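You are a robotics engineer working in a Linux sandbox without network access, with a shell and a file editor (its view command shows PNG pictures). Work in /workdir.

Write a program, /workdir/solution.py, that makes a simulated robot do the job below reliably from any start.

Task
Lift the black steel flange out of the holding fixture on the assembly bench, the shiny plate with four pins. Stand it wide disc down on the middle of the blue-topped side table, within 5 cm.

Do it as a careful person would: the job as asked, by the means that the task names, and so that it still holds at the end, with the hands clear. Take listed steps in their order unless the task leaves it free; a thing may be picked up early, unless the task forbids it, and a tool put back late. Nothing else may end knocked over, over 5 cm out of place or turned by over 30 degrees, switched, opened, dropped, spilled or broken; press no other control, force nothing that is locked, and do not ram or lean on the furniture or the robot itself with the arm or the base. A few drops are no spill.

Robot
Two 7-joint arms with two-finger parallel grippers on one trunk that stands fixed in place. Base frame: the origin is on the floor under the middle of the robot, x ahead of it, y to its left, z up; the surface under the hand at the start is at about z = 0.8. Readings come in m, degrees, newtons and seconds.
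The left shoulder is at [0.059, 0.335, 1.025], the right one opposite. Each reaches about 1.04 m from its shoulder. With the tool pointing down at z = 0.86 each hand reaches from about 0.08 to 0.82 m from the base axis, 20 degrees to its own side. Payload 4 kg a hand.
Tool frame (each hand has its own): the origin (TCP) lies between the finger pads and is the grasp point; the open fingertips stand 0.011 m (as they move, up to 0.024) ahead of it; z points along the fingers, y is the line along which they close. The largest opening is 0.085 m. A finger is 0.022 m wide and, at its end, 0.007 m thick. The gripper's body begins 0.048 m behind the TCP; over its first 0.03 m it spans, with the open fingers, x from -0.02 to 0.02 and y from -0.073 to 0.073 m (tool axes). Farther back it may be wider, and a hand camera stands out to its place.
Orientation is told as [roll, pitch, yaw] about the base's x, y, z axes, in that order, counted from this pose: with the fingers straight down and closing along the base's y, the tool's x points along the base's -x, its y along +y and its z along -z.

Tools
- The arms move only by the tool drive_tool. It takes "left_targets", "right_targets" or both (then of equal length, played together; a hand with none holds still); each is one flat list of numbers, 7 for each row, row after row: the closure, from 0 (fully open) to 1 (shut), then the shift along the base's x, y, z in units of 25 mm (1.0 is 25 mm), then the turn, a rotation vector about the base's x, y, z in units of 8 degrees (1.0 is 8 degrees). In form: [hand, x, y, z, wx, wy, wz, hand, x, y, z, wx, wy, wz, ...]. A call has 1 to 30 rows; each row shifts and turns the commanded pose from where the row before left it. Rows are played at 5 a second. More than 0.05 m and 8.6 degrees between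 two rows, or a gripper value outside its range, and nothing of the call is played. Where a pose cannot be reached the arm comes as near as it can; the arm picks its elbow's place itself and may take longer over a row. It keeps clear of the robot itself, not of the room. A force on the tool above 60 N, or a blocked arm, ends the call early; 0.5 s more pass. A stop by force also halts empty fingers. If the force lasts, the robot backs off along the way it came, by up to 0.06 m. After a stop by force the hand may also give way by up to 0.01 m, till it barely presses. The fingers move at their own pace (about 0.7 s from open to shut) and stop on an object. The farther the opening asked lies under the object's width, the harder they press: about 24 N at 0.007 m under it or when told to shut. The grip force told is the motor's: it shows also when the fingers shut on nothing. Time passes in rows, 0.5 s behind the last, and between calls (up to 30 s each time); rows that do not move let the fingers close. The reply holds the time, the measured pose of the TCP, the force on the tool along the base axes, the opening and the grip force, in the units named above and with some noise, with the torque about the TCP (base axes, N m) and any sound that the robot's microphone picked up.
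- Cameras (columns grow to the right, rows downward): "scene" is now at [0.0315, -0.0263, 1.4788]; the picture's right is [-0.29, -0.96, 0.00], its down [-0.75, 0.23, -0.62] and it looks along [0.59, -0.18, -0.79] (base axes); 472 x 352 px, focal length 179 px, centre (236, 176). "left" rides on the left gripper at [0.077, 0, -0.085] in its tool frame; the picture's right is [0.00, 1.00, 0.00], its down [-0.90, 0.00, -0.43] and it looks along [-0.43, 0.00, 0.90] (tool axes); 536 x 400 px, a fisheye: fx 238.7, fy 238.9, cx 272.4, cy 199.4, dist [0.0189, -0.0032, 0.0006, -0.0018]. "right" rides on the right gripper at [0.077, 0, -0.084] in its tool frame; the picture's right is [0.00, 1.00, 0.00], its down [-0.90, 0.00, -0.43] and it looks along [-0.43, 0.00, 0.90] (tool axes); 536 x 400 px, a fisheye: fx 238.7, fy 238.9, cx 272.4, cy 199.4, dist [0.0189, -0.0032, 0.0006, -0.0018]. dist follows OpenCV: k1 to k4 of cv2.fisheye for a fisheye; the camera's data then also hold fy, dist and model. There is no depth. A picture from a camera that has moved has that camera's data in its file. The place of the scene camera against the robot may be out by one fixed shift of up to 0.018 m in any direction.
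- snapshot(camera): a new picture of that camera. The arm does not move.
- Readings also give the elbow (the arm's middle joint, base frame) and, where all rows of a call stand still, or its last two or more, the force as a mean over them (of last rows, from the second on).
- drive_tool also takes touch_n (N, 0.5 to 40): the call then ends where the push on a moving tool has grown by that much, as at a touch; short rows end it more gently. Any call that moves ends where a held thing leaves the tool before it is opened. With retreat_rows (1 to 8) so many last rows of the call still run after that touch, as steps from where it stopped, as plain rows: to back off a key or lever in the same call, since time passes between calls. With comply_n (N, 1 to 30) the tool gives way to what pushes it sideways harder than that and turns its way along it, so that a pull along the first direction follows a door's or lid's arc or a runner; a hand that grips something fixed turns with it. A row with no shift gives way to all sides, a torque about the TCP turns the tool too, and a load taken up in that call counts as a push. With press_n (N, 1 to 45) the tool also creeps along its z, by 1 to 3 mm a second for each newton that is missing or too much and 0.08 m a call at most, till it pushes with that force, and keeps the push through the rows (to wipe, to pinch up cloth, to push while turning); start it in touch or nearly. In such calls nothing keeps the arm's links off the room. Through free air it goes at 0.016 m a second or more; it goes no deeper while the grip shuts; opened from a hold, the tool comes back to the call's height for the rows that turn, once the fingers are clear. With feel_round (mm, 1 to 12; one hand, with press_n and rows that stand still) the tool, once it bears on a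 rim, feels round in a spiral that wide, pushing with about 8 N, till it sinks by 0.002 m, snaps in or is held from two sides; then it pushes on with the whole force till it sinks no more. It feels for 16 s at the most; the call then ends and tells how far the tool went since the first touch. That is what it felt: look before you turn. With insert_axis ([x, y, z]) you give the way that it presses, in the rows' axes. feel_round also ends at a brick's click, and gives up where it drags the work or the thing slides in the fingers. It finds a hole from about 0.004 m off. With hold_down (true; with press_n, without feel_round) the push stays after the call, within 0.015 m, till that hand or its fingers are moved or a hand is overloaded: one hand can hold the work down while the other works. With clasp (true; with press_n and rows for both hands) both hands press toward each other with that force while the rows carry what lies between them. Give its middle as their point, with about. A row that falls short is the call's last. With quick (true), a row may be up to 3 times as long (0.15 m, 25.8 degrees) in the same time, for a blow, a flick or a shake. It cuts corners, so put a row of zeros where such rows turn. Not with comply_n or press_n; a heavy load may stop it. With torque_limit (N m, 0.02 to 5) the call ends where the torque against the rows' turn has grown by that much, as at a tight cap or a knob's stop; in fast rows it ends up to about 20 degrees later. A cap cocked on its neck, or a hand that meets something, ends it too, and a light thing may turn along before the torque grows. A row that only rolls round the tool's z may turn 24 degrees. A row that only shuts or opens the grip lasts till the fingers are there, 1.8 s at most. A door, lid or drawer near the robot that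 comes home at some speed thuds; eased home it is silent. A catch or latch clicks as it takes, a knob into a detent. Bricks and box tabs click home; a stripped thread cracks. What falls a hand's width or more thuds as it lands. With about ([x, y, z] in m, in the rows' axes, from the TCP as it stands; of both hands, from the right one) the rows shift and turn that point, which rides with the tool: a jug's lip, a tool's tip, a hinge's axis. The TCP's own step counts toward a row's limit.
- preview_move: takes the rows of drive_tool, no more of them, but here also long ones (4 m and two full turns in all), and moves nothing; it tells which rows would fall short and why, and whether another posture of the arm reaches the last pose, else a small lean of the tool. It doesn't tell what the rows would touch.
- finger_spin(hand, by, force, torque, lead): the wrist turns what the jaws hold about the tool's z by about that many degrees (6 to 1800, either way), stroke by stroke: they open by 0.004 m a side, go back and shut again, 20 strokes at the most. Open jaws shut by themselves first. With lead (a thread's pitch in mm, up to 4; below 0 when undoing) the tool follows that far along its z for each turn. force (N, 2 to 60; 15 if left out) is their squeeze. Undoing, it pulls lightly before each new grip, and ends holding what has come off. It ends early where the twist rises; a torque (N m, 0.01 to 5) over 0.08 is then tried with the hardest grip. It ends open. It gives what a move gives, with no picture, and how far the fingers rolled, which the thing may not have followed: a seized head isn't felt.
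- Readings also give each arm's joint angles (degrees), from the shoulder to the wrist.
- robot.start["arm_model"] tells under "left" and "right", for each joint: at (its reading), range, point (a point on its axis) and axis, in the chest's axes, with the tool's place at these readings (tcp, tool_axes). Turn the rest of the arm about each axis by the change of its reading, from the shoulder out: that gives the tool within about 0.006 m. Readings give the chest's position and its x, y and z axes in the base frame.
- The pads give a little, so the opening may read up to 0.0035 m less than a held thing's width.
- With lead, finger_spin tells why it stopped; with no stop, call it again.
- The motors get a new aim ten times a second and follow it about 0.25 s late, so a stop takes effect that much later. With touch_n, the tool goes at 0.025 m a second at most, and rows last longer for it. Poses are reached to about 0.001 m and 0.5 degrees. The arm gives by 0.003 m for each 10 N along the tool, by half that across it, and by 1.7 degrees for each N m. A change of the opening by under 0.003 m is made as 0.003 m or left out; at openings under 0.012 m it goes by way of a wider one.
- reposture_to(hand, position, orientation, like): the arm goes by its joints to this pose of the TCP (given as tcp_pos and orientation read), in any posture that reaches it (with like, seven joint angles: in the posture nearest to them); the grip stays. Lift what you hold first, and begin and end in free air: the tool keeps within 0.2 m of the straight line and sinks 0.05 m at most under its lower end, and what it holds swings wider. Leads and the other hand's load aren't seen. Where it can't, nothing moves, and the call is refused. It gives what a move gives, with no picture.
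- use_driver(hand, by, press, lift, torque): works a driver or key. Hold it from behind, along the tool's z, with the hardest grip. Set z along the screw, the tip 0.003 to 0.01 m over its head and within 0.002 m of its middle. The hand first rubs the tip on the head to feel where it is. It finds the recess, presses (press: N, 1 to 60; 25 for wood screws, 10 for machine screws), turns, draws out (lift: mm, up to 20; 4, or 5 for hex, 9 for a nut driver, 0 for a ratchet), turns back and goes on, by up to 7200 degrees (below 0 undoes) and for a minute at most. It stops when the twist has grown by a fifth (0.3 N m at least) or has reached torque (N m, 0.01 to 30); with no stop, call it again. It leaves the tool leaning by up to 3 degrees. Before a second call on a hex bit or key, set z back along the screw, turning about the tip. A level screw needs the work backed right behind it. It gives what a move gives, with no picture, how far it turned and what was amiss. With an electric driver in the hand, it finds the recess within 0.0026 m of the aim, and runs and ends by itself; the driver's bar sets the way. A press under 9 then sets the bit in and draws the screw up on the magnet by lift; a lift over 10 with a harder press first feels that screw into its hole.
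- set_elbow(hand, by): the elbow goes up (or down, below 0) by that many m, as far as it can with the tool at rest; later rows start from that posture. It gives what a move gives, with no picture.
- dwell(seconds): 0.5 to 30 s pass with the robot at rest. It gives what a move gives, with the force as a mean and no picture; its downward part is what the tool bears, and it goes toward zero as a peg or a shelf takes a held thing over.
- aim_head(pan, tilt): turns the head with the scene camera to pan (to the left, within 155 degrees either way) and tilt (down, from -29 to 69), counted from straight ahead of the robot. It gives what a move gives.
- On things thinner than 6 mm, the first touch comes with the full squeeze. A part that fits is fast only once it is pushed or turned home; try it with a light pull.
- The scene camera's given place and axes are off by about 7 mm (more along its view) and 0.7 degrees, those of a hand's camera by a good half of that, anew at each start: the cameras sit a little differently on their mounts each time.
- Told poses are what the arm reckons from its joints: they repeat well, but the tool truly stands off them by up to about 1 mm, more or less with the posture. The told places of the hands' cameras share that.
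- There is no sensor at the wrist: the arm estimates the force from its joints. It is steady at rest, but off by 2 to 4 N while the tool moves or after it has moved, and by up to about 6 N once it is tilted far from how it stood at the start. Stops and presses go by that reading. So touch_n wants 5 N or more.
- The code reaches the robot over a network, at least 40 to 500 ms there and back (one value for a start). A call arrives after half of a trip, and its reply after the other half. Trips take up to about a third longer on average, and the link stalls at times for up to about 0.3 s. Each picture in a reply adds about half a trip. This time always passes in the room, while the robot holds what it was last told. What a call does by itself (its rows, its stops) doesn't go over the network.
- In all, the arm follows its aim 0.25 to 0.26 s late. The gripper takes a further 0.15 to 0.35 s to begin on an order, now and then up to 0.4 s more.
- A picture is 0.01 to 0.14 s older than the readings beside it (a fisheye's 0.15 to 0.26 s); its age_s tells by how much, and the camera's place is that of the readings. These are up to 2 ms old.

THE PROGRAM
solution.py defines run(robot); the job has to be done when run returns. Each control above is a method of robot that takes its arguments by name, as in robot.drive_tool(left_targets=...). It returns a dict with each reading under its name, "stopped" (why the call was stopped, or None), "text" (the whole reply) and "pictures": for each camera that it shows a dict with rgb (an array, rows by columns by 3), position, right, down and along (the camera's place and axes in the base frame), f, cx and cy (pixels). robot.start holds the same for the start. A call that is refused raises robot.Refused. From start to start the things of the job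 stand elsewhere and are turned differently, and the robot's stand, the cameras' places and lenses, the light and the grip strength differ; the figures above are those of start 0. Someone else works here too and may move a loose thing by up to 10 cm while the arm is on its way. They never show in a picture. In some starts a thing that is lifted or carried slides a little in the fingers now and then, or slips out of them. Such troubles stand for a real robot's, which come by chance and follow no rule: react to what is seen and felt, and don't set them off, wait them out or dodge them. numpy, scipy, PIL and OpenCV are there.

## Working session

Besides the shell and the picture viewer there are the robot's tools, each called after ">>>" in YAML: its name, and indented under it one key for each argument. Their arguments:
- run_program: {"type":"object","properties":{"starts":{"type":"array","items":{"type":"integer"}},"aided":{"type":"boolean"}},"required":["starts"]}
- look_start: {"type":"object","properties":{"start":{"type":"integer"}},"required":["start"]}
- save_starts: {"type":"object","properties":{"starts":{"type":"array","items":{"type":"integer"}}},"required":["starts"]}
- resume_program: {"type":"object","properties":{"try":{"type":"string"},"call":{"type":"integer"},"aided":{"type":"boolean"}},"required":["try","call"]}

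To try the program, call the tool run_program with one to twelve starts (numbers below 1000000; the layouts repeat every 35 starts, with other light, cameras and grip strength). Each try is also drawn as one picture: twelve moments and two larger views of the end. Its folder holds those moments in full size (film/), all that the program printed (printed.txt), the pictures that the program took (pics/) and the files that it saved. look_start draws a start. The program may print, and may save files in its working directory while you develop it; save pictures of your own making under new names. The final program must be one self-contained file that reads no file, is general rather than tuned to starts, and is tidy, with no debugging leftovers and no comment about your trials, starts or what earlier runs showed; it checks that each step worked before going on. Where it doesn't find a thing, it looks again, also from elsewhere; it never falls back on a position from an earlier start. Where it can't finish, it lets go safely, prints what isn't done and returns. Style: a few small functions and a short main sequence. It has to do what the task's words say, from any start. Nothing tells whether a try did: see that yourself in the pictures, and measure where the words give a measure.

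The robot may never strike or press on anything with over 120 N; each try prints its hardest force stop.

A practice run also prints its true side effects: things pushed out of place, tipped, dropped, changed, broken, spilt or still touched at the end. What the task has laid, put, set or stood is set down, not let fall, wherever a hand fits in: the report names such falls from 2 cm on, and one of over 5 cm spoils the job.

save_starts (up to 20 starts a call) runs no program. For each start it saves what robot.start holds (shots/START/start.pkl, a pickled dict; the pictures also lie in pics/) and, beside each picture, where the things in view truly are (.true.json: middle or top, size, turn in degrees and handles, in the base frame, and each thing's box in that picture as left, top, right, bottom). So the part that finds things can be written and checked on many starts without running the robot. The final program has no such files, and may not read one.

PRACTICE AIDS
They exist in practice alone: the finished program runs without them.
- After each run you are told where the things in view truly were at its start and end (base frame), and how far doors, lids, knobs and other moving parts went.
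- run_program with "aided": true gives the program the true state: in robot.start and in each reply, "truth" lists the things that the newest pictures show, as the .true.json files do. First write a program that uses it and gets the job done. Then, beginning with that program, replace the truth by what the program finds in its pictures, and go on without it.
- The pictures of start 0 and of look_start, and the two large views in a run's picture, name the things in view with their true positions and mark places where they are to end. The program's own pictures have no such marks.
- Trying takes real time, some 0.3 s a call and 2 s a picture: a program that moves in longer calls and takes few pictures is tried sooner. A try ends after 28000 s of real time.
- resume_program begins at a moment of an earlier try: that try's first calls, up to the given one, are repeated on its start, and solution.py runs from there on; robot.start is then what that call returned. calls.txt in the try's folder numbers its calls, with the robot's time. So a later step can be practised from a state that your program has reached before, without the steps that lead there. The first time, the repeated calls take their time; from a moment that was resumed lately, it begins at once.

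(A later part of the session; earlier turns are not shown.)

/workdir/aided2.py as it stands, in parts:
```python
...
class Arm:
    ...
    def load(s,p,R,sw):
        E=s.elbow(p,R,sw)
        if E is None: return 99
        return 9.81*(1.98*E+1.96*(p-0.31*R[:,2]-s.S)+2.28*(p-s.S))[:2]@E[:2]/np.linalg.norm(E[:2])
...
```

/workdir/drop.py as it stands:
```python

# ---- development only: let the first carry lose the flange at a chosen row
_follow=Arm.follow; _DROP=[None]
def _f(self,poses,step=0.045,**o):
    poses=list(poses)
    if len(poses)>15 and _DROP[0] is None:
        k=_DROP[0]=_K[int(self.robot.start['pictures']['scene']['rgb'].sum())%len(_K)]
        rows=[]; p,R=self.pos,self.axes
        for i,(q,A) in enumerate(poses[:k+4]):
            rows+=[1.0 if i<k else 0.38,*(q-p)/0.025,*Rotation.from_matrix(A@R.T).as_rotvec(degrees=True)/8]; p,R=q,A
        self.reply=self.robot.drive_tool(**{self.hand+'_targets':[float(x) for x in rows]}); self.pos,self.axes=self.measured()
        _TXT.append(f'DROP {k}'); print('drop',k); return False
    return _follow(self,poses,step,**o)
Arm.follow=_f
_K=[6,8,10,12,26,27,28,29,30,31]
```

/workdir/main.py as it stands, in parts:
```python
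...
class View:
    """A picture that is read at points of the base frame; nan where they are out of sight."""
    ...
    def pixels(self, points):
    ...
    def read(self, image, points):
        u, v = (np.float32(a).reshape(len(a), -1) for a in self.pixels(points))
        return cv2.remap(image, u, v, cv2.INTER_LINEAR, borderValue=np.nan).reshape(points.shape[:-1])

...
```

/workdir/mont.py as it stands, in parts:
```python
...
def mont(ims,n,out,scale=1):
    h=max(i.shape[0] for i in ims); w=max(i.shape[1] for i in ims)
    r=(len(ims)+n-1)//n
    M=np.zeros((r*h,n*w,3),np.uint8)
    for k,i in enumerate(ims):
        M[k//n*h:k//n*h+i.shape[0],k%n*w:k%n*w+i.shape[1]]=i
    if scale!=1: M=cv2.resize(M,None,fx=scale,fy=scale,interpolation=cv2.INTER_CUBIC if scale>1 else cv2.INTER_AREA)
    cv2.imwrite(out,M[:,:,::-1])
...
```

>>> run_program:
  starts: [33,34,5,9,7,8,10,11,13,22,24,28]
  aided: true

```text
start 33: the program ran to its end; ended at 58 s after 22 calls; force stops 0; side effects: none; picture: runs/013_start33/film.png
truly, at the start (base frame, m): dark drive flange middle [0.79, 0.3, 0.902], turned -90.0 degrees; side table top [0.66, -0.37, 0.8], turned -90.0 degrees
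truly, at the end (base frame, m): dark drive flange middle [0.79, 0.3, 0.902], turned -90.0 degrees; side table top [0.66, -0.37, 0.8], turned -90.0 degrees; grease brush middle [0.98, 0.094, 0.936], turned -90.0 degrees; brush pot middle [0.98, 0.094, 0.89], turned -90.0 degrees; air valve middle [0.877, 0.605, 0.906], turned to 0.0 degrees (shut 0.0, open 90.0); check button middle [0.881, 0.68, 0.905], slid to -0.0 (shut 0.0, open 0.004)
truly, parts that move: air valve turns from 0 (shut) to 90 (open) degrees: 0 at the start, 0 to 0 on the way, 0 at the end; check button slides from 0 (shut) to 4 (open) mm: -0 at the start, -0 to -0 on the way, -0 at the end
Not done: the flange is not known to stand on the middle of the side table: targets must be a list of 7 to 210 entries.

start 34: the program ran to its end; ended at 207 s after 87 calls; force stops 0; side effects: none; picture: runs/013_start34/film.png
truly, at the start (base frame, m): dark drive flange middle [0.79, 0.3, 0.902], turned -90.0 degrees; side table top [0.66, -0.37, 0.8], turned -90.0 degrees
truly, at the end (base frame, m): dark drive flange middle [0.659, -0.367, 0.832], turned -138.0 degrees; side table top [0.66, -0.37, 0.8], turned -90.0 degrees
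truly, parts that move: air valve turns from 0 (shut) to 90 (open) degrees: 0 at the start, 0 to 0 on the way, 0 at the end; check button slides from 0 (shut) to 4 (open) mm: -0 at the start, -0 to -0 on the way, -0 at the end
drop 10
The flange stands on the middle of the side table.

start 5: the program ran to its end; ended at 62 s after 21 calls; force stops 0; side effects: none; picture: runs/013_start5/film.png
truly, at the start (base frame, m): dark drive flange middle [0.581, -0.405, 0.902], turned 106.0 degrees; side table top [0.74, 0.27, 0.8], turned 90.0 degrees; grease brush middle [0.536, -0.13, 0.936], turned 90.0 degrees; brush pot middle [0.536, -0.13, 0.89], turned 90.0 degrees
truly, at the end (base frame, m): dark drive flange middle [0.581, -0.405, 0.902], turned 105.0 degrees; side table top [0.74, 0.27, 0.8], turned 90.0 degrees; grease brush middle [0.536, -0.13, 0.936], turned 90.0 degrees; brush pot middle [0.536, -0.13, 0.89], turned 90.0 degrees; air valve middle [0.524, -0.705, 0.906], turned to 0.0 degrees (shut 0.0, open 90.0); check button middle [0.519, -0.78, 0.905], slid to -0.0 (shut 0.0, open 0.004)
truly, parts that move: air valve turns from 0 (shut) to 90 (open) degrees: 0 at the start, 0 to 0 on the way, 0 at the end; check button slides from 0 (shut) to 4 (open) mm: -0 at the start, -0 to -0 on the way, -0 at the end
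Not done: the flange is not known to stand on the middle of the side table: row 30 steps farther than a row can; nothing moved.

start 9: the program ran to its end; ended at 101 s after 37 calls; force stops 0; side effects: none; picture: runs/013_start9/film.png
truly, at the start (base frame, m): dark drive flange middle [0.54, -0.567, 0.902], turned -92.0 degrees; side table top [0.69, 0.22, 0.8], turned 90.0 degrees; grease brush middle [0.428, -0.18, 0.936], turned 90.0 degrees; brush pot middle [0.428, -0.18, 0.89], turned 90.0 degrees
truly, at the end (base frame, m): dark drive flange middle [0.689, 0.223, 0.832], turned -10.0 degrees; side table top [0.69, 0.22, 0.8], turned 90.0 degrees; grease brush middle [0.428, -0.18, 0.936], turned 90.0 degrees; brush pot middle [0.428, -0.18, 0.89], turned 90.0 degrees
truly, parts that move: air valve turns from 0 (shut) to 90 (open) degrees: 0 at the start, 0 to 0 on the way, 0 at the end; check button slides from 0 (shut) to 4 (open) mm: -0 at the start, -0 to -0 on the way, -0 at the end
drop 26
The flange stands on the middle of the side table.

start 7: the program ran to its end; ended at 63 s after 22 calls; force stops 0; side effects: none; picture: runs/013_start7/film.png
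truly, at the start (base frame, m): dark drive flange middle [0.809, 0.285, 0.902], turned -179.0 degrees; side table top [0.66, -0.42, 0.8], turned -90.0 degrees
truly, at the end (base frame, m): dark drive flange middle [0.807, 0.271, 0.902], turned -179.0 degrees; side table top [0.66, -0.42, 0.8], turned -90.0 degrees; air valve middle [0.877, 0.555, 0.906], turned to 0.0 degrees (shut 0.0, open 90.0); grease brush middle [0.931, -0.02, 0.936], turned -90.0 degrees; brush pot middle [0.931, -0.02, 0.89], turned -90.0 degrees; check button middle [0.881, 0.63, 0.905], slid to -0.0 (shut 0.0, open 0.004)
truly, parts that move: air valve turns from 0 (shut) to 90 (open) degrees: 0 at the start, 0 to 0 on the way, 0 at the end; check button slides from 0 (shut) to 4 (open) mm: -0 at the start, -0 to -0 on the way, -0 at the end
Not done: the flange is not known to stand on the middle of the side table: targets must be a list of 7 to 210 entries.

start 8: the program ran to its end; ended at 60 s after 22 calls; force stops 0; side effects: none; picture: runs/013_start8/film.png
truly, at the start (base frame, m): dark drive flange middle [0.84, 0.35, 0.902], turned -90.0 degrees; side table top [0.71, -0.32, 0.8], turned -90.0 degrees
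truly, at the end (base frame, m): dark drive flange middle [0.839, 0.351, 0.902], turned -89.0 degrees; side table top [0.71, -0.32, 0.8], turned -90.0 degrees; grease brush middle [0.923, 0.08, 0.936], turned -90.0 degrees; brush pot middle [0.923, 0.08, 0.89], turned -90.0 degrees; air valve middle [0.927, 0.655, 0.906], turned to 0.0 degrees (shut 0.0, open 90.0); check button middle [0.931, 0.73, 0.905], slid to -0.0 (shut 0.0, open 0.004)
truly, parts that move: air valve turns from 0 (shut) to 90 (open) degrees: 0 at the start, 0 to 0 on the way, 0 at the end; check button slides from 0 (shut) to 4 (open) mm: -0 at the start, -0 to -0 on the way, -0 at the end
Not done: the flange is not known to stand on the middle of the side table: targets must be a list of 7 to 210 entries.

start 10: the program ran to its end; ended at 113 s after 46 calls; force stops 0; side effects: none; picture: runs/013_start10/film.png
truly, at the start (base frame, m): dark drive flange middle [0.84, 0.25, 0.902], turned -90.0 degrees; side table top [0.71, -0.42, 0.8], turned -90.0 degrees
truly, at the end (base frame, m): dark drive flange middle [0.841, 0.254, 0.902], turned -86.0 degrees; side table top [0.71, -0.42, 0.8], turned -90.0 degrees; air valve middle [0.927, 0.555, 0.906], turned to 0.0 degrees (shut 0.0, open 90.0); grease brush middle [1.07, -0.02, 0.936], turned -90.0 degrees; brush pot middle [1.07, -0.02, 0.89], turned -90.0 degrees; check button middle [0.931, 0.63, 0.905], slid to -0.0 (shut 0.0, open 0.004)
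truly, parts that move: air valve turns from 0 (shut) to 90 (open) degrees: 0 at the start, 0 to 0 on the way, 0 at the end; check button slides from 0 (shut) to 4 (open) mm: -0 at the start, -0 to -0 on the way, -0 at the end
Not done: the flange is not known to stand on the middle of the side table: targets must be a list of 7 to 210 entries.

start 11: the program ran to its end; ended at 188 s after 86 calls; force stops 0; side effects: none; picture: runs/013_start11/film.png
truly, at the start (base frame, m): dark drive flange middle [0.79, 0.35, 0.902], turned -90.0 degrees; side table top [0.66, -0.32, 0.8], turned -90.0 degrees
truly, at the end (base frame, m): dark drive flange middle [0.658, -0.315, 0.832], turned -103.0 degrees; side table top [0.66, -0.32, 0.8], turned -90.0 degrees
truly, parts that move: air valve turns from 0 (shut) to 90 (open) degrees: 0 at the start, 0 to 0 on the way, 0 at the end; check button slides from 0 (shut) to 4 (open) mm: -0 at the start, -0 to -0 on the way, -0 at the end
drop 10
The flange stands on the middle of the side table.

start 13: the program ran to its end; ended at 64 s after 22 calls; force stops 0; side effects: none; picture: runs/013_start13/film.png
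truly, at the start (base frame, m): dark drive flange middle [0.802, 0.302, 0.902], turned 85.0 degrees; side table top [0.66, -0.37, 0.8], turned -90.0 degrees
truly, at the end (base frame, m): dark drive flange middle [0.803, 0.302, 0.902], turned 85.0 degrees; side table top [0.66, -0.37, 0.8], turned -90.0 degrees; grease brush middle [0.848, 0.03, 0.936], turned -90.0 degrees; brush pot middle [0.848, 0.03, 0.89], turned -90.0 degrees; air valve middle [0.877, 0.605, 0.906], turned to 0.0 degrees (shut 0.0, open 90.0); check button middle [0.881, 0.68, 0.905], slid to -0.0 (shut 0.0, open 0.004)
truly, parts that move: air valve turns from 0 (shut) to 90 (open) degrees: 0 at the start, 0 to 0 on the way, 0 at the end; check button slides from 0 (shut) to 4 (open) mm: -0 at the start, -0 to -0 on the way, -0 at the end
Not done: the flange is not known to stand on the middle of the side table: targets must be a list of 7 to 210 entries.

start 22: the program ran to its end; ended at 85 s after 34 calls; force stops 0; side effects: none; picture: runs/013_start22/film.png
truly, at the start (base frame, m): dark drive flange middle [0.807, 0.365, 0.902], turned -84.0 degrees; side table top [0.66, -0.32, 0.8], turned -90.0 degrees
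truly, at the end (base frame, m): dark drive flange middle [0.804, 0.365, 0.902], turned -82.0 degrees; side table top [0.66, -0.32, 0.8], turned -90.0 degrees; grease brush middle [0.98, 0.121, 0.936], turned -90.0 degrees; air valve middle [0.877, 0.655, 0.906], turned to 0.0 degrees (shut 0.0, open 90.0); brush pot middle [0.98, 0.121, 0.89], turned -90.0 degrees; check button middle [0.881, 0.73, 0.905], slid to -0.0 (shut 0.0, open 0.004)
truly, parts that move: air valve turns from 0 (shut) to 90 (open) degrees: 0 at the start, 0 to 0 on the way, 0 at the end; check button slides from 0 (shut) to 4 (open) mm: -0 at the start, -0 to -0 on the way, -0 at the end
Not done: the flange is not known to stand on the middle of the side table: targets must be a list of 7 to 210 entries.

start 24: the program ran to its end; ended at 65 s after 22 calls; force stops 0; side effects: none; picture: runs/013_start24/film.png
truly, at the start (base frame, m): dark drive flange middle [0.84, 0.3, 0.902], turned -90.0 degrees; side table top [0.71, -0.37, 0.8], turned -90.0 degrees
truly, at the end (base frame, m): dark drive flange middle [0.84, 0.3, 0.902], turned -89.0 degrees; side table top [0.71, -0.37, 0.8], turned -90.0 degrees; air valve middle [0.927, 0.605, 0.906], turned to 0.0 degrees (shut 0.0, open 90.0); grease brush middle [1.116, 0.03, 0.936], turned -90.0 degrees; check button middle [0.931, 0.68, 0.905], slid to -0.0 (shut 0.0, open 0.004); brush pot middle [1.116, 0.03, 0.89], turned -90.0 degrees
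truly, parts that move: air valve turns from 0 (shut) to 90 (open) degrees: 0 at the start, 0 to 0 on the way, 0 at the end; check button slides from 0 (shut) to 4 (open) mm: -0 at the start, -0 to -0 on the way, -0 at the end
Not done: the flange is not known to stand on the middle of the side table: targets must be a list of 7 to 210 entries.

start 28: the program ran to its end; ended at 61 s after 22 calls; force stops 0; side effects: none; picture: runs/013_start28/film.png
truly, at the start (base frame, m): dark drive flange middle [0.815, 0.309, 0.902], turned 89.0 degrees; side table top [0.66, -0.37, 0.8], turned -90.0 degrees
truly, at the end (base frame, m): dark drive flange middle [0.814, 0.307, 0.902], turned 89.0 degrees; side table top [0.66, -0.37, 0.8], turned -90.0 degrees; grease brush middle [0.98, 0.064, 0.936], turned -90.0 degrees; brush pot middle [0.98, 0.064, 0.89], turned -90.0 degrees; air valve middle [0.877, 0.605, 0.906], turned to 0.0 degrees (shut 0.0, open 90.0); check button middle [0.881, 0.68, 0.905], slid to -0.0 (shut 0.0, open 0.004)
truly, parts that move: air valve turns from 0 (shut) to 90 (open) degrees: 0 at the start, 0 to 0 on the way, 0 at the end; check button slides from 0 (shut) to 4 (open) mm: -0 at the start, -0 to -0 on the way, -0 at the end
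Not done: the flange is not known to stand on the middle of the side table: targets must be a list of 7 to 210 entries.
```

```bash
cd /workdir && python - <<'EOF'
s=open('drop.py').read()
s=s.replace("""        rows=[]; p,R=self.pos,self.axes
        for i,(q,A) in enumerate(poses[:k+4]):
            rows+=[1.0 if i<k else 0.38,""","""        k=min(k,len(poses)-6); j=max(0,k-6)
        if j: _follow(self,poses[:j],step)
        rows=[]; p,R=self.pos,self.axes
        for i,(q,A) in enumerate(poses[j:k+4],j):
            rows+=[1.0 if i<k else 0.38,""")
open('drop.py','w').write(s)
EOF
cat > sh.sh <<'EOF'
grep -v best_fit $1/log.txt | sed -n "$2p" | sed -E 's/ e\[.*j\[[^]]*\]//; s/stopped in row/ROW/; s/: the force on the tool changed by as much as was a?//' | grep -v -e camera_shift -e find_brush -e plan_route | cut -c1-${3:-140}
EOF
sh sh.sh runs/013_start34 28,112
```

```text
carry 0.1s False
  drive l t45.7 n1 [0.7918, 0.2997, 0.9333] F[3.8, 0.7, 2.9] w0.0475 g28.8   T[0.789, 0.3, 0.902] 0
  drive l t47.6 n19 [0.7924, 0.2998, 0.9313] F[3.4, 1.4, -4.4] w0.0475 g28.1 ROW 6 (left hand)s  T[0.788, 0.3, 0.902] 0
  drive l t49.9 n1 [0.7924, 0.2998, 0.9315] F[2.7, 0.7, -0.7] w0.0663 g0.0   T[0.788, 0.3, 0.902] 0
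  drive l t51.7 n5 [0.7906, 0.3001, 1.0127] F[3.3, 1.8, -0.9] w0.0663 g0.1   T[0.788, 0.3, 0.902] 0
let_go 0.0s True
  drive l t53.9 n6 [0.6467, 0.3063, 1.1106] F[2.9, 0.3, -1.7] w0.0851 g0.0   T[0.788, 0.3, 0.902] 0
  snap 6 left T[0.788, 0.3, 0.902] 0
find_flange 1.5s Flange([0.7881, 0.3005, 0.8698], [0.0, 0.0, 1.0])
  snap 7 scene T[0.788, 0.3, 0.902] 0
plan_grasp 0.6s Grasp(-2.672, 25.000, 0.043, 70)
  drive l t59.6 n4 [0.789, 0.3009, 1.0003] F[3.2, 2.1, -1.9] w0.0663 g0.0   T[0.788, 0.3, 0.902] 0
  snap 8 left T[0.788, 0.3, 0.902] 0
find_flange 1.3s Flange([0.7881, 0.3005, 0.8692], [0.0, 0.0, 1.0])
  drive l t65.8 n18 [0.788, 0.3005, 0.9121] F[3.8, 1.3, 0.4] w0.0663 g0.0   T[0.788, 0.3, 0.902] 0
  drive l t68.9 n1 [0.7879, 0.3, 0.9126] F[2.5, 1.9, 2.2] w0.0475 g28.4   T[0.788, 0.3, 0.902] 0
  drive l t71.7 n5 [0.7891, 0.3005, 0.9293] F[2.1, 0.7, -13.3] w0.0475 g28.9   T[0.79, 0.301, 0.919] 0
  drive l t73.9 n14 [0.7902, 0.3002, 0.9846] F[1.0, 2.6, -0.1] w0.0 g20.0 ROW 7 (left hand): the held thing left the tool; the commanded pos
carry 0.2s False
  drive l t75.7 n1 [0.79, 0.3003, 0.9825] F[2.2, 1.3, -0.3] w0.0 g20.7   T[0.79, 0.3, 0.902] 0
  drive l t77.7 n1 [0.7898, 0.3002, 0.9826] F[2.2, 1.4, -0.4] w0.0663 g0.1   T[0.79, 0.3, 0.902] 0
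  drive l t79.6 n5 [0.7895, 0.3003, 1.0628] F[2.1, 1.7, 0.7] w0.0663 g0.1   T[0.79, 0.3, 0.902] 0
let_go 0.0s False
  drive l t81.6 n5 [0.6465, 0.3074, 1.1095] F[2.1, 0.7, -0.6] w0.0851 g0.0   T[0.79, 0.3, 0.902] 0
  snap 9 left T[0.79, 0.3, 0.902] 0
find_flange 1.3s Flange([0.789, 0.3008, 0.8697], [0.0, 0.0, 1.0])
  snap 10 scene T[0.79, 0.3, 0.902] 0
plan_grasp 0.5s Grasp(-2.646, 25.000, 0.043, 70)
  drive l t86.4 n5 [0.7888, 0.3003, 0.9993] F[1.3, 1.0, 0.7] w0.0663 g0.2   T[0.79, 0.3, 0.902] 0
  snap 11 left T[0.79, 0.3, 0.902] 0
find_flange 2.0s Flange([0.7895, 0.301, 0.8687], [0.0, 0.0, 1.0])
  drive l t93.3 n18 [0.7903, 0.3017, 0.9121] F[3.3, -0.6, -1.9] w0.0663 g0.0   T[0.79, 0.3, 0.902] 0
  drive l t95.3 n1 [0.79, 0.3003, 0.9126] F[1.9, -2.6, -0.3] w0.0475 g28.9   T[0.79, 0.301, 0.902] 0
  drive l t98.2 n5 [0.7885, 0.3005, 0.9292] F[1.3, 0.2, -13.0] w0.0475 g29.1   T[0.788, 0.3, 0.919] 0
  drive l t102.7 n14 [0.7898, 0.3011, 1.0408] F[3.2, 0.9, -12.8] w0.0475 g29.5   T[0.789, 0.301, 1.03] 0
  drive l t107.0 n14 [0.5819, 0.1731, 0.9648] F[2.1, 1.6, -0.8] w0.0531 g0.1  [('heard', 'thud')] T[0.541, 0.222, 0.882] 0
DROP 10
carry 0.2s False
  drive l t108.8 n1 [0.5819, 0.1734, 0.965] F[2.1, 1.7, -0.6] w0.0 g23.7   T[0.541, 0.222, 0.882] 0
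  drive l t110.8 n1 [0.5819, 0.1734, 0.965] F[2.1, 1.7, -0.7] w0.0663 g0.0   T[0.541, 0.222, 0.882] 0
  drive l t112.5 n4 [0.5813, 0.1733, 1.0452] F[1.8, 1.0, 0.1] w0.0663 g0.1   T[0.541, 0.222, 0.882] 0
let_go 0.0s False
  drive l t114.2 n4 [0.5106, 0.1949, 1.1099] F[2.9, -1.5, 1.4] w0.0851 g0.1   T[0.541, 0.222, 0.882] 0
  snap 12 left T[0.541, 0.222, 0.882] 0
find_flange 1.3s Flange([0.5406, 0.2218, 0.8517], [0.0, 0.0, 1.0])
  snap 13 scene T[0.541, 0.222, 0.882] 0
plan_grasp 0.2s Grasp(-13.134, 16.000, 0.043, 10)
  drive l t118.5 n3 [0.5405, 0.222, 0.981] F[0.1, -0.3, -0.1] w0.0663 g0.1   T[0.541, 0.222, 0.882] 0
  snap 14 left T[0.541, 0.222, 0.882] 0
find_flange 1.3s Flange([0.5401, 0.2219, 0.8503], [0.0, 0.0, 1.0])
  drive l t124.7 n18 [0.5404, 0.2221, 0.8939] F[1.2, -0.5, 1.4] w0.0663 g0.0   T[0.541, 0.222, 0.882] 0
  drive l t126.8 n1 [0.5403, 0.2218, 0.8941] F[0.8, -0.4, 1.2] w0.0472 g29.1   T[0.541, 0.222, 0.882] 0
  drive l t128.8 n5 [0.5401, 0.2221, 0.9108] F[3.4, 1.7, -13.5] w0.0472 g28.6   T[0.54, 0.222, 0.899] 1
  drive l t130.6 n5 [0.5398, 0.2227, 0.9443] F[2.6, -0.2, -13.2] w0.0472 g28.2   T[0.54, 0.223, 0.932] 1
  drive l t133.2 n26 [0.5111, 0.0695, 0.9444] F[2.6, 1.0, 0.0] w0.0116 g2.3 ROW 10 (left hand): the held thing left the tool; the commanded 
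carry 0.2s False
  drive l t134.3 n1 [0.5109, 0.0694, 0.9442] F[2.2, -0.2, 0.5] w0.0 g23.0   T[0.521, 0.124, 0.882] 0
  drive l t136.1 n1 [0.5109, 0.0694, 0.9442] F[2.2, 0.0, 0.6] w0.0667 g0.0   T[0.521, 0.124, 0.882] 0
  drive l t137.7 n4 [0.5107, 0.0701, 1.0247] F[3.1, 1.0, -1.7] w0.0667 g0.1   T[0.521, 0.124, 0.882] 0
let_go 0.0s False
  drive l t140.7 n10 [0.5002, 0.413, 1.1945] F[3.0, -0.9, 0.9] w0.0848 g0.0   T[0.521, 0.124, 0.882] 0
  drive r t144.4 n11 [0.4436, 0.0081, 1.1098] F[1.3, 0.4, -1.9] w0.0851 g0.1   T[0.521, 0.124, 0.882] 0
  snap 15 right T[0.521, 0.124, 0.882] 0
find_flange 1.2s Flange([0.5187, 0.1233, 0.851], [0.0, 0.0, 1.0])
  snap 16 scene T[0.521, 0.124, 0.882] 0
plan_grasp 0.0s Grasp(45.117, 13.000, 0.043, 10)
  drive r t148.5 n5 [0.5179, 0.1229, 0.981] F[-1.2, 1.2, -0.9] w0.0663 g0.1   T[0.521, 0.124, 0.882] 0
  snap 17 right T[0.521, 0.124, 0.882] 0
find_flange 1.2s Flange([0.5207, 0.1233, 0.85], [0.0, 0.0, 1.0])
  drive r t155.3 n18 [0.522, 0.1244, 0.8929] F[-0.4, 1.2, -0.4] w0.0663 g0.0   T[0.521, 0.124, 0.882] 0
```

```bash
cd /workdir && grep -c "left the tool" runs/0{08,09,11,12,13}_*/log.txt | grep -v ':0' ; sed -i 's/^_K=.*/_K=[7,8,9,26,27,28,29,30]/' drop.py && cat main.py dbg.py drop.py > solution.py
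```

```text
runs/009_start10/log.txt:1
runs/009_start3/log.txt:3
runs/011_start4/log.txt:1
runs/011_start6/log.txt:1
runs/013_start10/log.txt:1
runs/013_start11/log.txt:2
runs/013_start34/log.txt:3
grep: runs/008_*/log.txt: No such file or directory
```

>>> run_program:
  starts: [33,5,7,8,13,24,28,19,21,25]
  aided: true

```text
start 33: the program ran to its end; ended at 126 s after 51 calls; force stops 0; side effects: none; picture: runs/014_start33/film.png
truly, at the start (base frame, m): dark drive flange middle [0.79, 0.3, 0.902], turned -90.0 degrees; side table top [0.66, -0.37, 0.8], turned -90.0 degrees
truly, at the end (base frame, m): dark drive flange middle [0.658, -0.368, 0.832], turned -147.0 degrees; side table top [0.66, -0.37, 0.8], turned -90.0 degrees
truly, parts that move: air valve turns from 0 (shut) to 90 (open) degrees: 0 at the start, 0 to 0 on the way, 0 at the end; check button slides from 0 (shut) to 4 (open) mm: -0 at the start, -0 to -0 on the way, -0 at the end
drop 8
The flange stands on the middle of the side table.

start 5: the program ran to its end; ended at 109 s after 37 calls; force stops 0; side effects: none; picture: runs/014_start5/film.png
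truly, at the start (base frame, m): dark drive flange middle [0.581, -0.405, 0.902], turned 106.0 degrees; side table top [0.74, 0.27, 0.8], turned 90.0 degrees; grease brush middle [0.536, -0.13, 0.936], turned 90.0 degrees; brush pot middle [0.536, -0.13, 0.89], turned 90.0 degrees
truly, at the end (base frame, m): dark drive flange middle [0.74, 0.267, 0.832], turned 168.0 degrees; side table top [0.74, 0.27, 0.8], turned 90.0 degrees; grease brush middle [0.536, -0.13, 0.936], turned 90.0 degrees; air valve middle [0.524, -0.705, 0.906], turned to 0.0 degrees (shut 0.0, open 90.0); brush pot middle [0.536, -0.13, 0.89], turned 90.0 degrees
truly, parts that move: air valve turns from 0 (shut) to 90 (open) degrees: 0 at the start, 0 to 0 on the way, 0 at the end; check button slides from 0 (shut) to 4 (open) mm: -0 at the start, -0 to -0 on the way, -0 at the end
drop 25
The flange stands on the middle of the side table.

start 7: the program ran to its end; ended at 308 s after 147 calls; force stops 0; side effects: flange tipped; flange was dropped, not set down; dark drive flange was let fall 9 cm into its place; picture: runs/014_start7/film.png
truly, at the start (base frame, m): dark drive flange middle [0.809, 0.285, 0.902], turned -179.0 degrees; side table top [0.66, -0.42, 0.8], turned -90.0 degrees
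truly, at the end (base frame, m): dark drive flange middle [0.499, -0.237, 0.832], turned -126.0 degrees; side table top [0.66, -0.42, 0.8], turned -90.0 degrees
truly, parts that move: air valve turns from 0 (shut) to 90 (open) degrees: 0 at the start, 0 to 0 on the way, 0 at the end; check button slides from 0 (shut) to 4 (open) mm: -0 at the start, -0 to -0 on the way, -0 at the end
drop 27
Not done: the flange is not known to stand on the middle of the side table: the flange could not be kept in the fingers.

start 8: the program ran to its end; ended at 152 s after 63 calls; force stops 0; side effects: none; picture: runs/014_start8/film.png
truly, at the start (base frame, m): dark drive flange middle [0.84, 0.35, 0.902], turned -90.0 degrees; side table top [0.71, -0.32, 0.8], turned -90.0 degrees
truly, at the end (base frame, m): dark drive flange middle [0.705, -0.318, 0.832], turned -142.0 degrees; side table top [0.71, -0.32, 0.8], turned -90.0 degrees
truly, parts that move: air valve turns from 0 (shut) to 90 (open) degrees: 0 at the start, 0 to 0 on the way, 0 at the end; check button slides from 0 (shut) to 4 (open) mm: -0 at the start, -0 to -0 on the way, -0 at the end
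drop 7
The flange stands on the middle of the side table.

start 13: the program ran to its end; ended at 137 s after 50 calls; force stops 0; side effects: none; picture: runs/014_start13/film.png
truly, at the start (base frame, m): dark drive flange middle [0.802, 0.302, 0.902], turned 85.0 degrees; side table top [0.66, -0.37, 0.8], turned -90.0 degrees
truly, at the end (base frame, m): dark drive flange middle [0.665, -0.365, 0.832], turned 13.0 degrees; side table top [0.66, -0.37, 0.8], turned -90.0 degrees
truly, parts that move: air valve turns from 0 (shut) to 90 (open) degrees: 0 at the start, 0 to 0 on the way, 0 at the end; check button slides from 0 (shut) to 4 (open) mm: -0 at the start, -0 to -0 on the way, -0 at the end
drop 28
The flange stands on the middle of the side table.

start 24: the program ran to its end; ended at 475 s after 207 calls; force stops 0; side effects: flange tipped; flange was dropped, not set down; picture: runs/014_start24/film.png
truly, at the start (base frame, m): dark drive flange middle [0.84, 0.3, 0.902], turned -90.0 degrees; side table top [0.71, -0.37, 0.8], turned -90.0 degrees
truly, at the end (base frame, m): dark drive flange middle [0.556, -0.24, 0.835], turned 180.0 degrees; side table top [0.71, -0.37, 0.8], turned -90.0 degrees
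truly, parts that move: air valve turns from 0 (shut) to 90 (open) degrees: 0 at the start, 0 to 0 on the way, 0 at the end; check button slides from 0 (shut) to 4 (open) mm: -0 at the start, -0 to -0 on the way, -0 at the end
drop 26
Not done: the flange is not known to stand on the middle of the side table: the flange could not be kept in the fingers.

start 28: the program ran to its end; ended at 102 s after 39 calls; force stops 0; side effects: none; picture: runs/014_start28/film.png
truly, at the start (base frame, m): dark drive flange middle [0.815, 0.309, 0.902], turned 89.0 degrees; side table top [0.66, -0.37, 0.8], turned -90.0 degrees
truly, at the end (base frame, m): dark drive flange middle [0.661, -0.371, 0.832], turned 21.0 degrees; side table top [0.66, -0.37, 0.8], turned -90.0 degrees
truly, parts that move: air valve turns from 0 (shut) to 90 (open) degrees: 0 at the start, 0 to 0 on the way, 0 at the end; check button slides from 0 (shut) to 4 (open) mm: -0 at the start, -0 to -0 on the way, -0 at the end
drop 26
The flange stands on the middle of the side table.

start 19: the program ran to its end; ended at 121 s after 45 calls; force stops 0; side effects: none; picture: runs/014_start19/film.png
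truly, at the start (base frame, m): dark drive flange middle [0.79, 0.35, 0.902], turned -90.0 degrees; side table top [0.66, -0.32, 0.8], turned -90.0 degrees
truly, at the end (base frame, m): dark drive flange middle [0.662, -0.318, 0.832], turned -155.0 degrees; side table top [0.66, -0.32, 0.8], turned -90.0 degrees
truly, parts that move: air valve turns from 0 (shut) to 90 (open) degrees: 0 at the start, 0 to 0 on the way, 0 at the end; check button slides from 0 (shut) to 4 (open) mm: -0 at the start, -0 to -0 on the way, -0 at the end
drop 29
The flange stands on the middle of the side table.

start 21: the program ran to its end; ended at 134 s after 51 calls; force stops 0; side effects: none; picture: runs/014_start21/film.png
truly, at the start (base frame, m): dark drive flange middle [0.79, 0.3, 0.902], turned -90.0 degrees; side table top [0.66, -0.37, 0.8], turned -90.0 degrees
truly, at the end (base frame, m): dark drive flange middle [0.66, -0.367, 0.832], turned -168.0 degrees; side table top [0.66, -0.37, 0.8], turned -90.0 degrees
truly, parts that move: air valve turns from 0 (shut) to 90 (open) degrees: 0 at the start, 0 to 0 on the way, 0 at the end; check button slides from 0 (shut) to 4 (open) mm: -0 at the start, -0 to -0 on the way, -0 at the end
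drop 28
The flange stands on the middle of the side table.

start 25: the program ran to its end; ended at 136 s after 54 calls; force stops 0; side effects: none; picture: runs/014_start25/film.png
truly, at the start (base frame, m): dark drive flange middle [0.79, 0.25, 0.902], turned -90.0 degrees; side table top [0.66, -0.42, 0.8], turned -90.0 degrees
truly, at the end (base frame, m): dark drive flange middle [0.666, -0.421, 0.832], turned -143.0 degrees; side table top [0.66, -0.42, 0.8], turned -90.0 degrees
truly, parts that move: air valve turns from 0 (shut) to 90 (open) degrees: 0 at the start, 0 to 0 on the way, 0 at the end; check button slides from 0 (shut) to 4 (open) mm: -0 at the start, -0 to -0 on the way, -0 at the end
drop 9
The flange stands on the middle of the side table.
```

```bash
cd /workdir && cat > sl.py <<'EOF'
import glob,re,sys
n=0;S={}
for d in sorted(glob.glob('runs/0*/log.txt')):
    T=open(d).read().split('\n'); s=int(d.split('start')[1].split('/')[0]); S.setdefault(s,0)
    if int(d[5:8])<int(sys.argv[1]): continue
    for i,l in enumerate(T):
        if l.startswith('carry') and 'False' in l and not T[i-1].startswith('DROP'):
            j=max(k for k in range(i) if T[k].startswith('plan_route')); g=T[j-1]; e=T[i-1]
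            t=lambda l:float(re.search(r' t([\d.]+)',l)[1]); S[s]+=1
            print(d[5:-8],'held %.1f'%(t(e)-t(g)),'calls',i-1-j,re.search(r'n\d+ \[.*?\]',e)[0],re.search(r'w[\d.]+ g[\d.]+',e)[0],'left' if 'left the' in e else '',e[e.index('T['):])
print(S)
EOF
python sl.py 9; tail -n 3 runs/014_start7/log.txt | cut -c1-250;  tail -n 3 runs/014_start24/log.txt | cut -c1-250
```

```text
009_start10 held 2.9 calls 1 n5 [0.8426, 0.2508, 0.9397] w0.0462 g40.2  T[0.84, 0.251, 0.902] 0
009_start10 held 6.1 calls 3 n15 [0.6761, -0.3952, 0.8764] w0.0099 g1.7 left T[0.628, -0.359, 0.832] 0
009_start3 held 4.0 calls 2 n14 [0.7913, 0.2998, 0.9738] w0.0371 g0.6 left T[0.793, 0.294, 0.902] 0
009_start3 held 7.9 calls 3 n20 [0.5665, -0.2966, 0.8743] w0.0 g12.8 left T[0.52, -0.269, 0.832] 0
009_start3 held 4.5 calls 3 n11 [0.5914, -0.3204, 0.8757] w0.0139 g1.9 left T[0.547, -0.293, 0.832] 0
009_start3 held 1.7 calls 1 n5 [0.547, -0.292, 0.8643] w0.0481 g28.0  T[0.544, -0.293, 0.832] 0
010_start11 held 2.5 calls 1 n5 [0.7895, 0.3481, 0.9353] w0.0481 g37.7  T[0.789, 0.348, 0.902] 0
010_start11 held 13.6 calls 4 n15 [0.4571, -0.15, 0.9057] w0.0 g2.0 left T[0.472, -0.114, 0.832] 0
010_start11 held 7.3 calls 3 n16 [0.658, -0.3111, 0.8812] w0.0415 g35.0  T[0.649, -0.311, 0.832] 0
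010_start13 held 3.0 calls 1 n8 [0.7761, 0.2983, 0.9444] w0.0463 g30.6  T[0.773, 0.302, 0.907] 4
010_start22 held 5.2 calls 2 n14 [0.807, 0.3638, 1.0108] w0.0008 g2.5 left T[0.799, 0.369, 0.902] 0
010_start4 held 6.1 calls 2 n14 [0.7049, 0.3185, 1.0428] w0.0 g17.5 left T[0.704, 0.301, 0.907] 4
010_start4 held 8.5 calls 3 n17 [0.6494, -0.3665, 0.8756] w0.0 g15.9 left T[0.597, -0.344, 0.832] 0
010_start4 held 3.9 calls 2 n2 [0.5979, -0.3424, 0.8812] w0.0404 g14.1  T[0.591, -0.342, 0.832] 0
011_start4 held 5.4 calls 3 n15 [0.5698, -0.3014, 0.8759] w0.0149 g1.6 left T[0.518, -0.27, 0.832] 0
011_start6 held 4.5 calls 3 n15 [0.5151, -0.3083, 0.8827] w0.0 g17.2 left T[0.487, -0.301, 0.832] 0
013_start10 held 4.6 calls 2 n14 [0.8388, 0.2497, 0.9842] w0.0333 g1.7 left T[0.842, 0.253, 0.902] 0
013_start10 held 3.2 calls 1 n5 [0.8427, 0.2528, 0.9479] w0.0462 g39.9  T[0.842, 0.253, 0.902] 0
013_start11 held 5.2 calls 2 n14 [0.791, 0.3493, 1.0047] w0.0081 g2.0 left T[0.795, 0.341, 0.902] 0
013_start11 held 6.7 calls 3 n18 [0.5507, -0.0416, 0.9463] w0.0 g29.2 left T[0.583, -0.038, 0.861] 39
013_start11 held 10.2 calls 3 n24 [0.6561, -0.3178, 0.8776] w0.0464 g31.3  T[0.649, -0.318, 0.833] 0
013_start22 held 2.1 calls 1 n5 [0.8082, 0.3636, 0.9351] w0.0488 g0.2  T[0.807, 0.364, 0.902] 0
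013_start34 held 2.8 calls 1 n5 [0.7918, 0.2997, 0.9333] w0.0475 g28.6  T[0.789, 0.3, 0.902] 0
013_start34 held 5.0 calls 2 n14 [0.7902, 0.3002, 0.9846] w0.0 g20.0 left T[0.79, 0.3, 0.902] 0
013_start34 held 6.4 calls 3 n26 [0.5111, 0.0695, 0.9444] w0.0116 g2.3 left T[0.521, 0.124, 0.882] 0
013_start34 held 10.5 calls 3 n28 [0.6469, -0.3025, 0.8913] w0.0 g23.5 left T[0.635, -0.272, 0.832] 0
014_start21 held 10.0 calls 3 n18 [0.662, -0.3667, 0.8843] w0.0 g25.1 left T[0.634, -0.351, 0.832] 0
014_start8 held 4.4 calls 2 n15 [0.7067, 0.3161, 1.0099] w0.014 g1.8 left T[0.703, 0.31, 0.902] 0
{0: 0, 10: 4, 26: 0, 3: 4, 5: 0, 7: 0, 8: 1, 9: 0, 1: 0, 11: 6, 12: 0, 13: 1, 14: 0, 18: 0, 2: 0, 22: 2, 4: 4, 6: 1, 15: 0, 16: 0, 17: 0, 19: 0, 20: 0, 21: 1, 23: 0, 24: 0, 25: 0, 27: 0, 28: 0, 29: 0, 30: 0, 31: 0, 32: 0, 33: 0, 34: 4}
  drive r t305.9 n1 [0.4998, -0.2377, 1.0637] F[1.6, -2.0, 0.7] w0.066 g0.1 e[0.14, -0.34, 1.44] j[-2, 11, -17, 93, 4, 63, -3]   T[0.499, -0.237, 0.832] 180
  drive r t307.6 n4 [0.4997, -0.237, 1.1443] F[-1.9, -2.7, -0.4] w0.066 g0.1 e[0.13, -0.34, 1.44] j[-2, 10, -17, 80, 4, 78, -2]   T[0.499, -0.237, 0.832] 180
let_go 0.0s False
  drive r t472.6 n1 [0.5747, -0.3637, 1.0103] F[2.4, -3.2, 1.5] w0.0659 g0.1 e[0.22, -0.52, 1.37] j[-49, 36, -39, 84, -18, 64, 29]   T[0.556, -0.24, 0.835] 123
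  drive r t474.4 n5 [0.5833, -0.407, 1.0773] F[-0.2, -3.2, 2.1] w0.0659 g0.1 e[0.21, -0.52, 1.37] j[-50, 36, -38, 71, -17, 78, 26]   T[0.556, -0.24, 0.835] 123
let_go 0.0s False
```

```bash
cd /workdir && cat > pl.py <<'EOF'
import pickle,sys,cv2,mont
from main import *
ims=[]
for d in sys.argv[1:]:
    L=pickle.load(open(f'runs/{d}/log.pkl','rb')); T=open(f'runs/{d}/log.txt').read().split('\n')
    posts=np.array(eval([l for l in T if l.startswith('find_posts')][0].split('s ',2)[2])); c=posts.mean(0)
    route=np.array(eval([l for l in T if l.startswith('plan_route')][0].split('s ',2)[2]))
    for e in ([e for e in L if e['cam']!='scene'][1],[e for e in L if e['cam']=='scene'][1]):
        v=View(e['pic']); z=0.86
        g=np.arange(-0.45,0.45,0.002); X,Y=np.meshgrid(c[0]-0.1-g,c[1]-np.sign(c[1])*0.1-g,indexing='ij'); P=np.stack([X,Y,0*X+z],-1)
        u,w=v.pixels(P); im=cv2.remap(e['pic']['rgb'],np.float32(u),np.float32(w),cv2.INTER_CUBIC)
        px=lambda p:(int((Y[0,0]-p[1])/0.002),int((X[0,0]-p[0])/0.002))
        for r in(0.2,0.25): cv2.circle(im,px(c),int(r/0.002),(255,0,0),1)
        for p in route: cv2.circle(im,px(p),3,(0,160,0),-1)
        ims.append(im)
mont.mont(ims,4,'v/a.png')
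EOF
python pl.py 012_start19 012_start24 014_start5 013_start9
```

```text
Traceback (most recent call last):
  File "/workdir/pl.py", line 7, in <module>
    route=np.array(eval([l for l in T if l.startswith('plan_route')][0].split('s ',2)[2]))
                        ~~~~~~~~~~~~~~~~~~~~~~~~~~~~~~~~~~~~~~~~~~~~~~~~~~~~~~~~~~~~~^^^
IndexError: list index out of range
```

View /workdir/v/a.png

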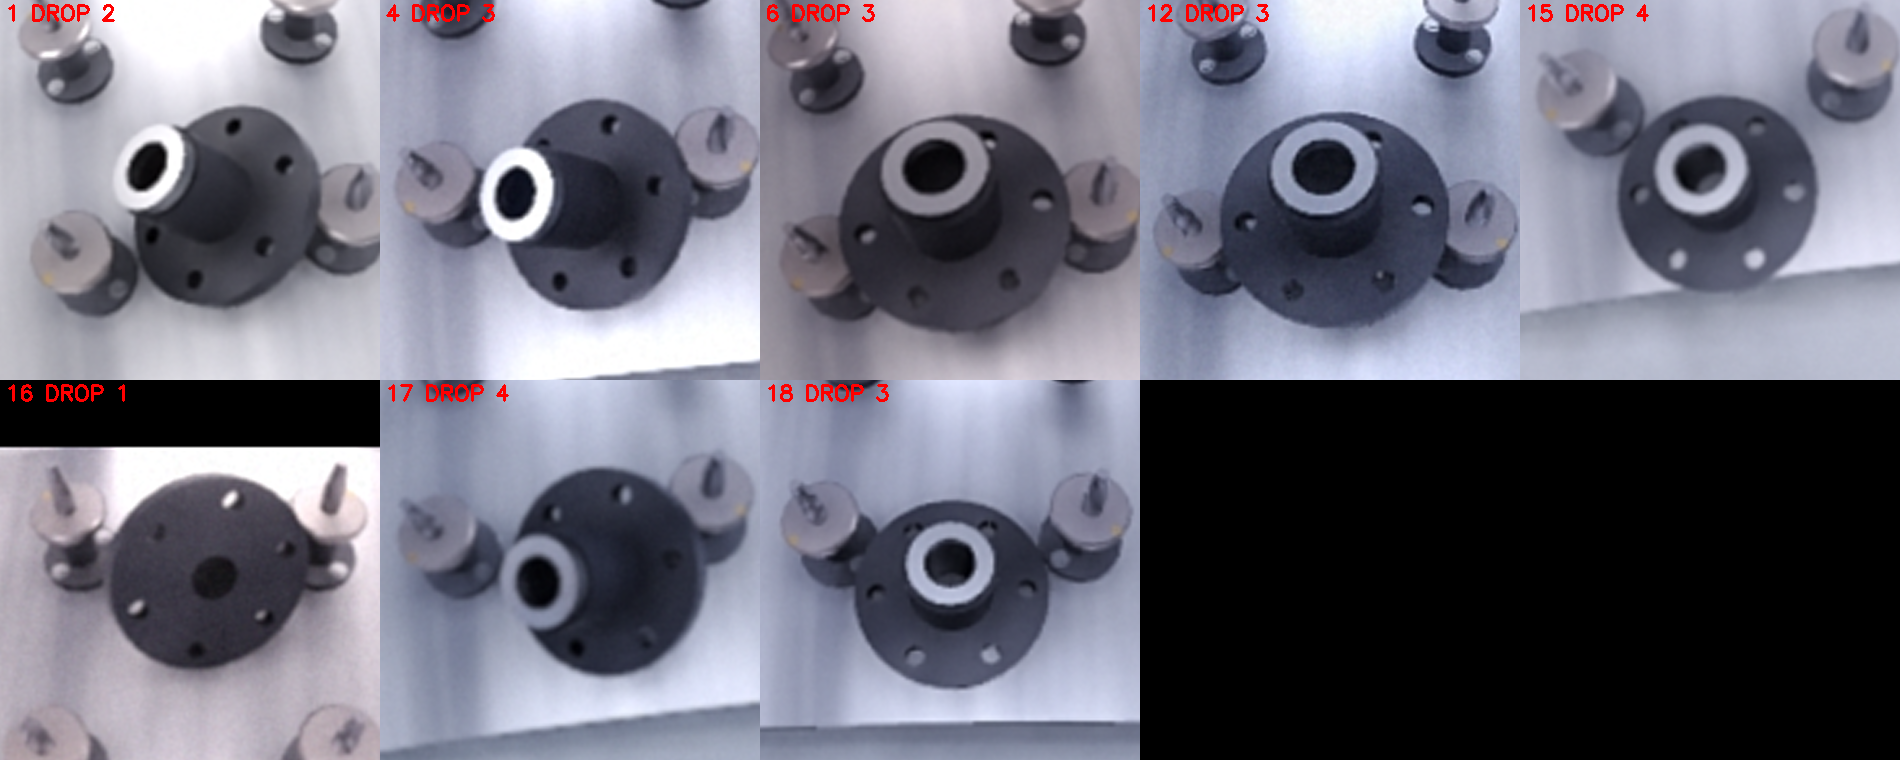

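```bash
cd /workdir && sed -i "s/startswith('plan_route')\]\[0\].split('s ',2)\[2\]/startswith('plan_route')][0].split('s ',1)[1]/" pl.py && python pl.py 012_start19 012_start24 014_start5 013_start9
```

```text
(no output)
```

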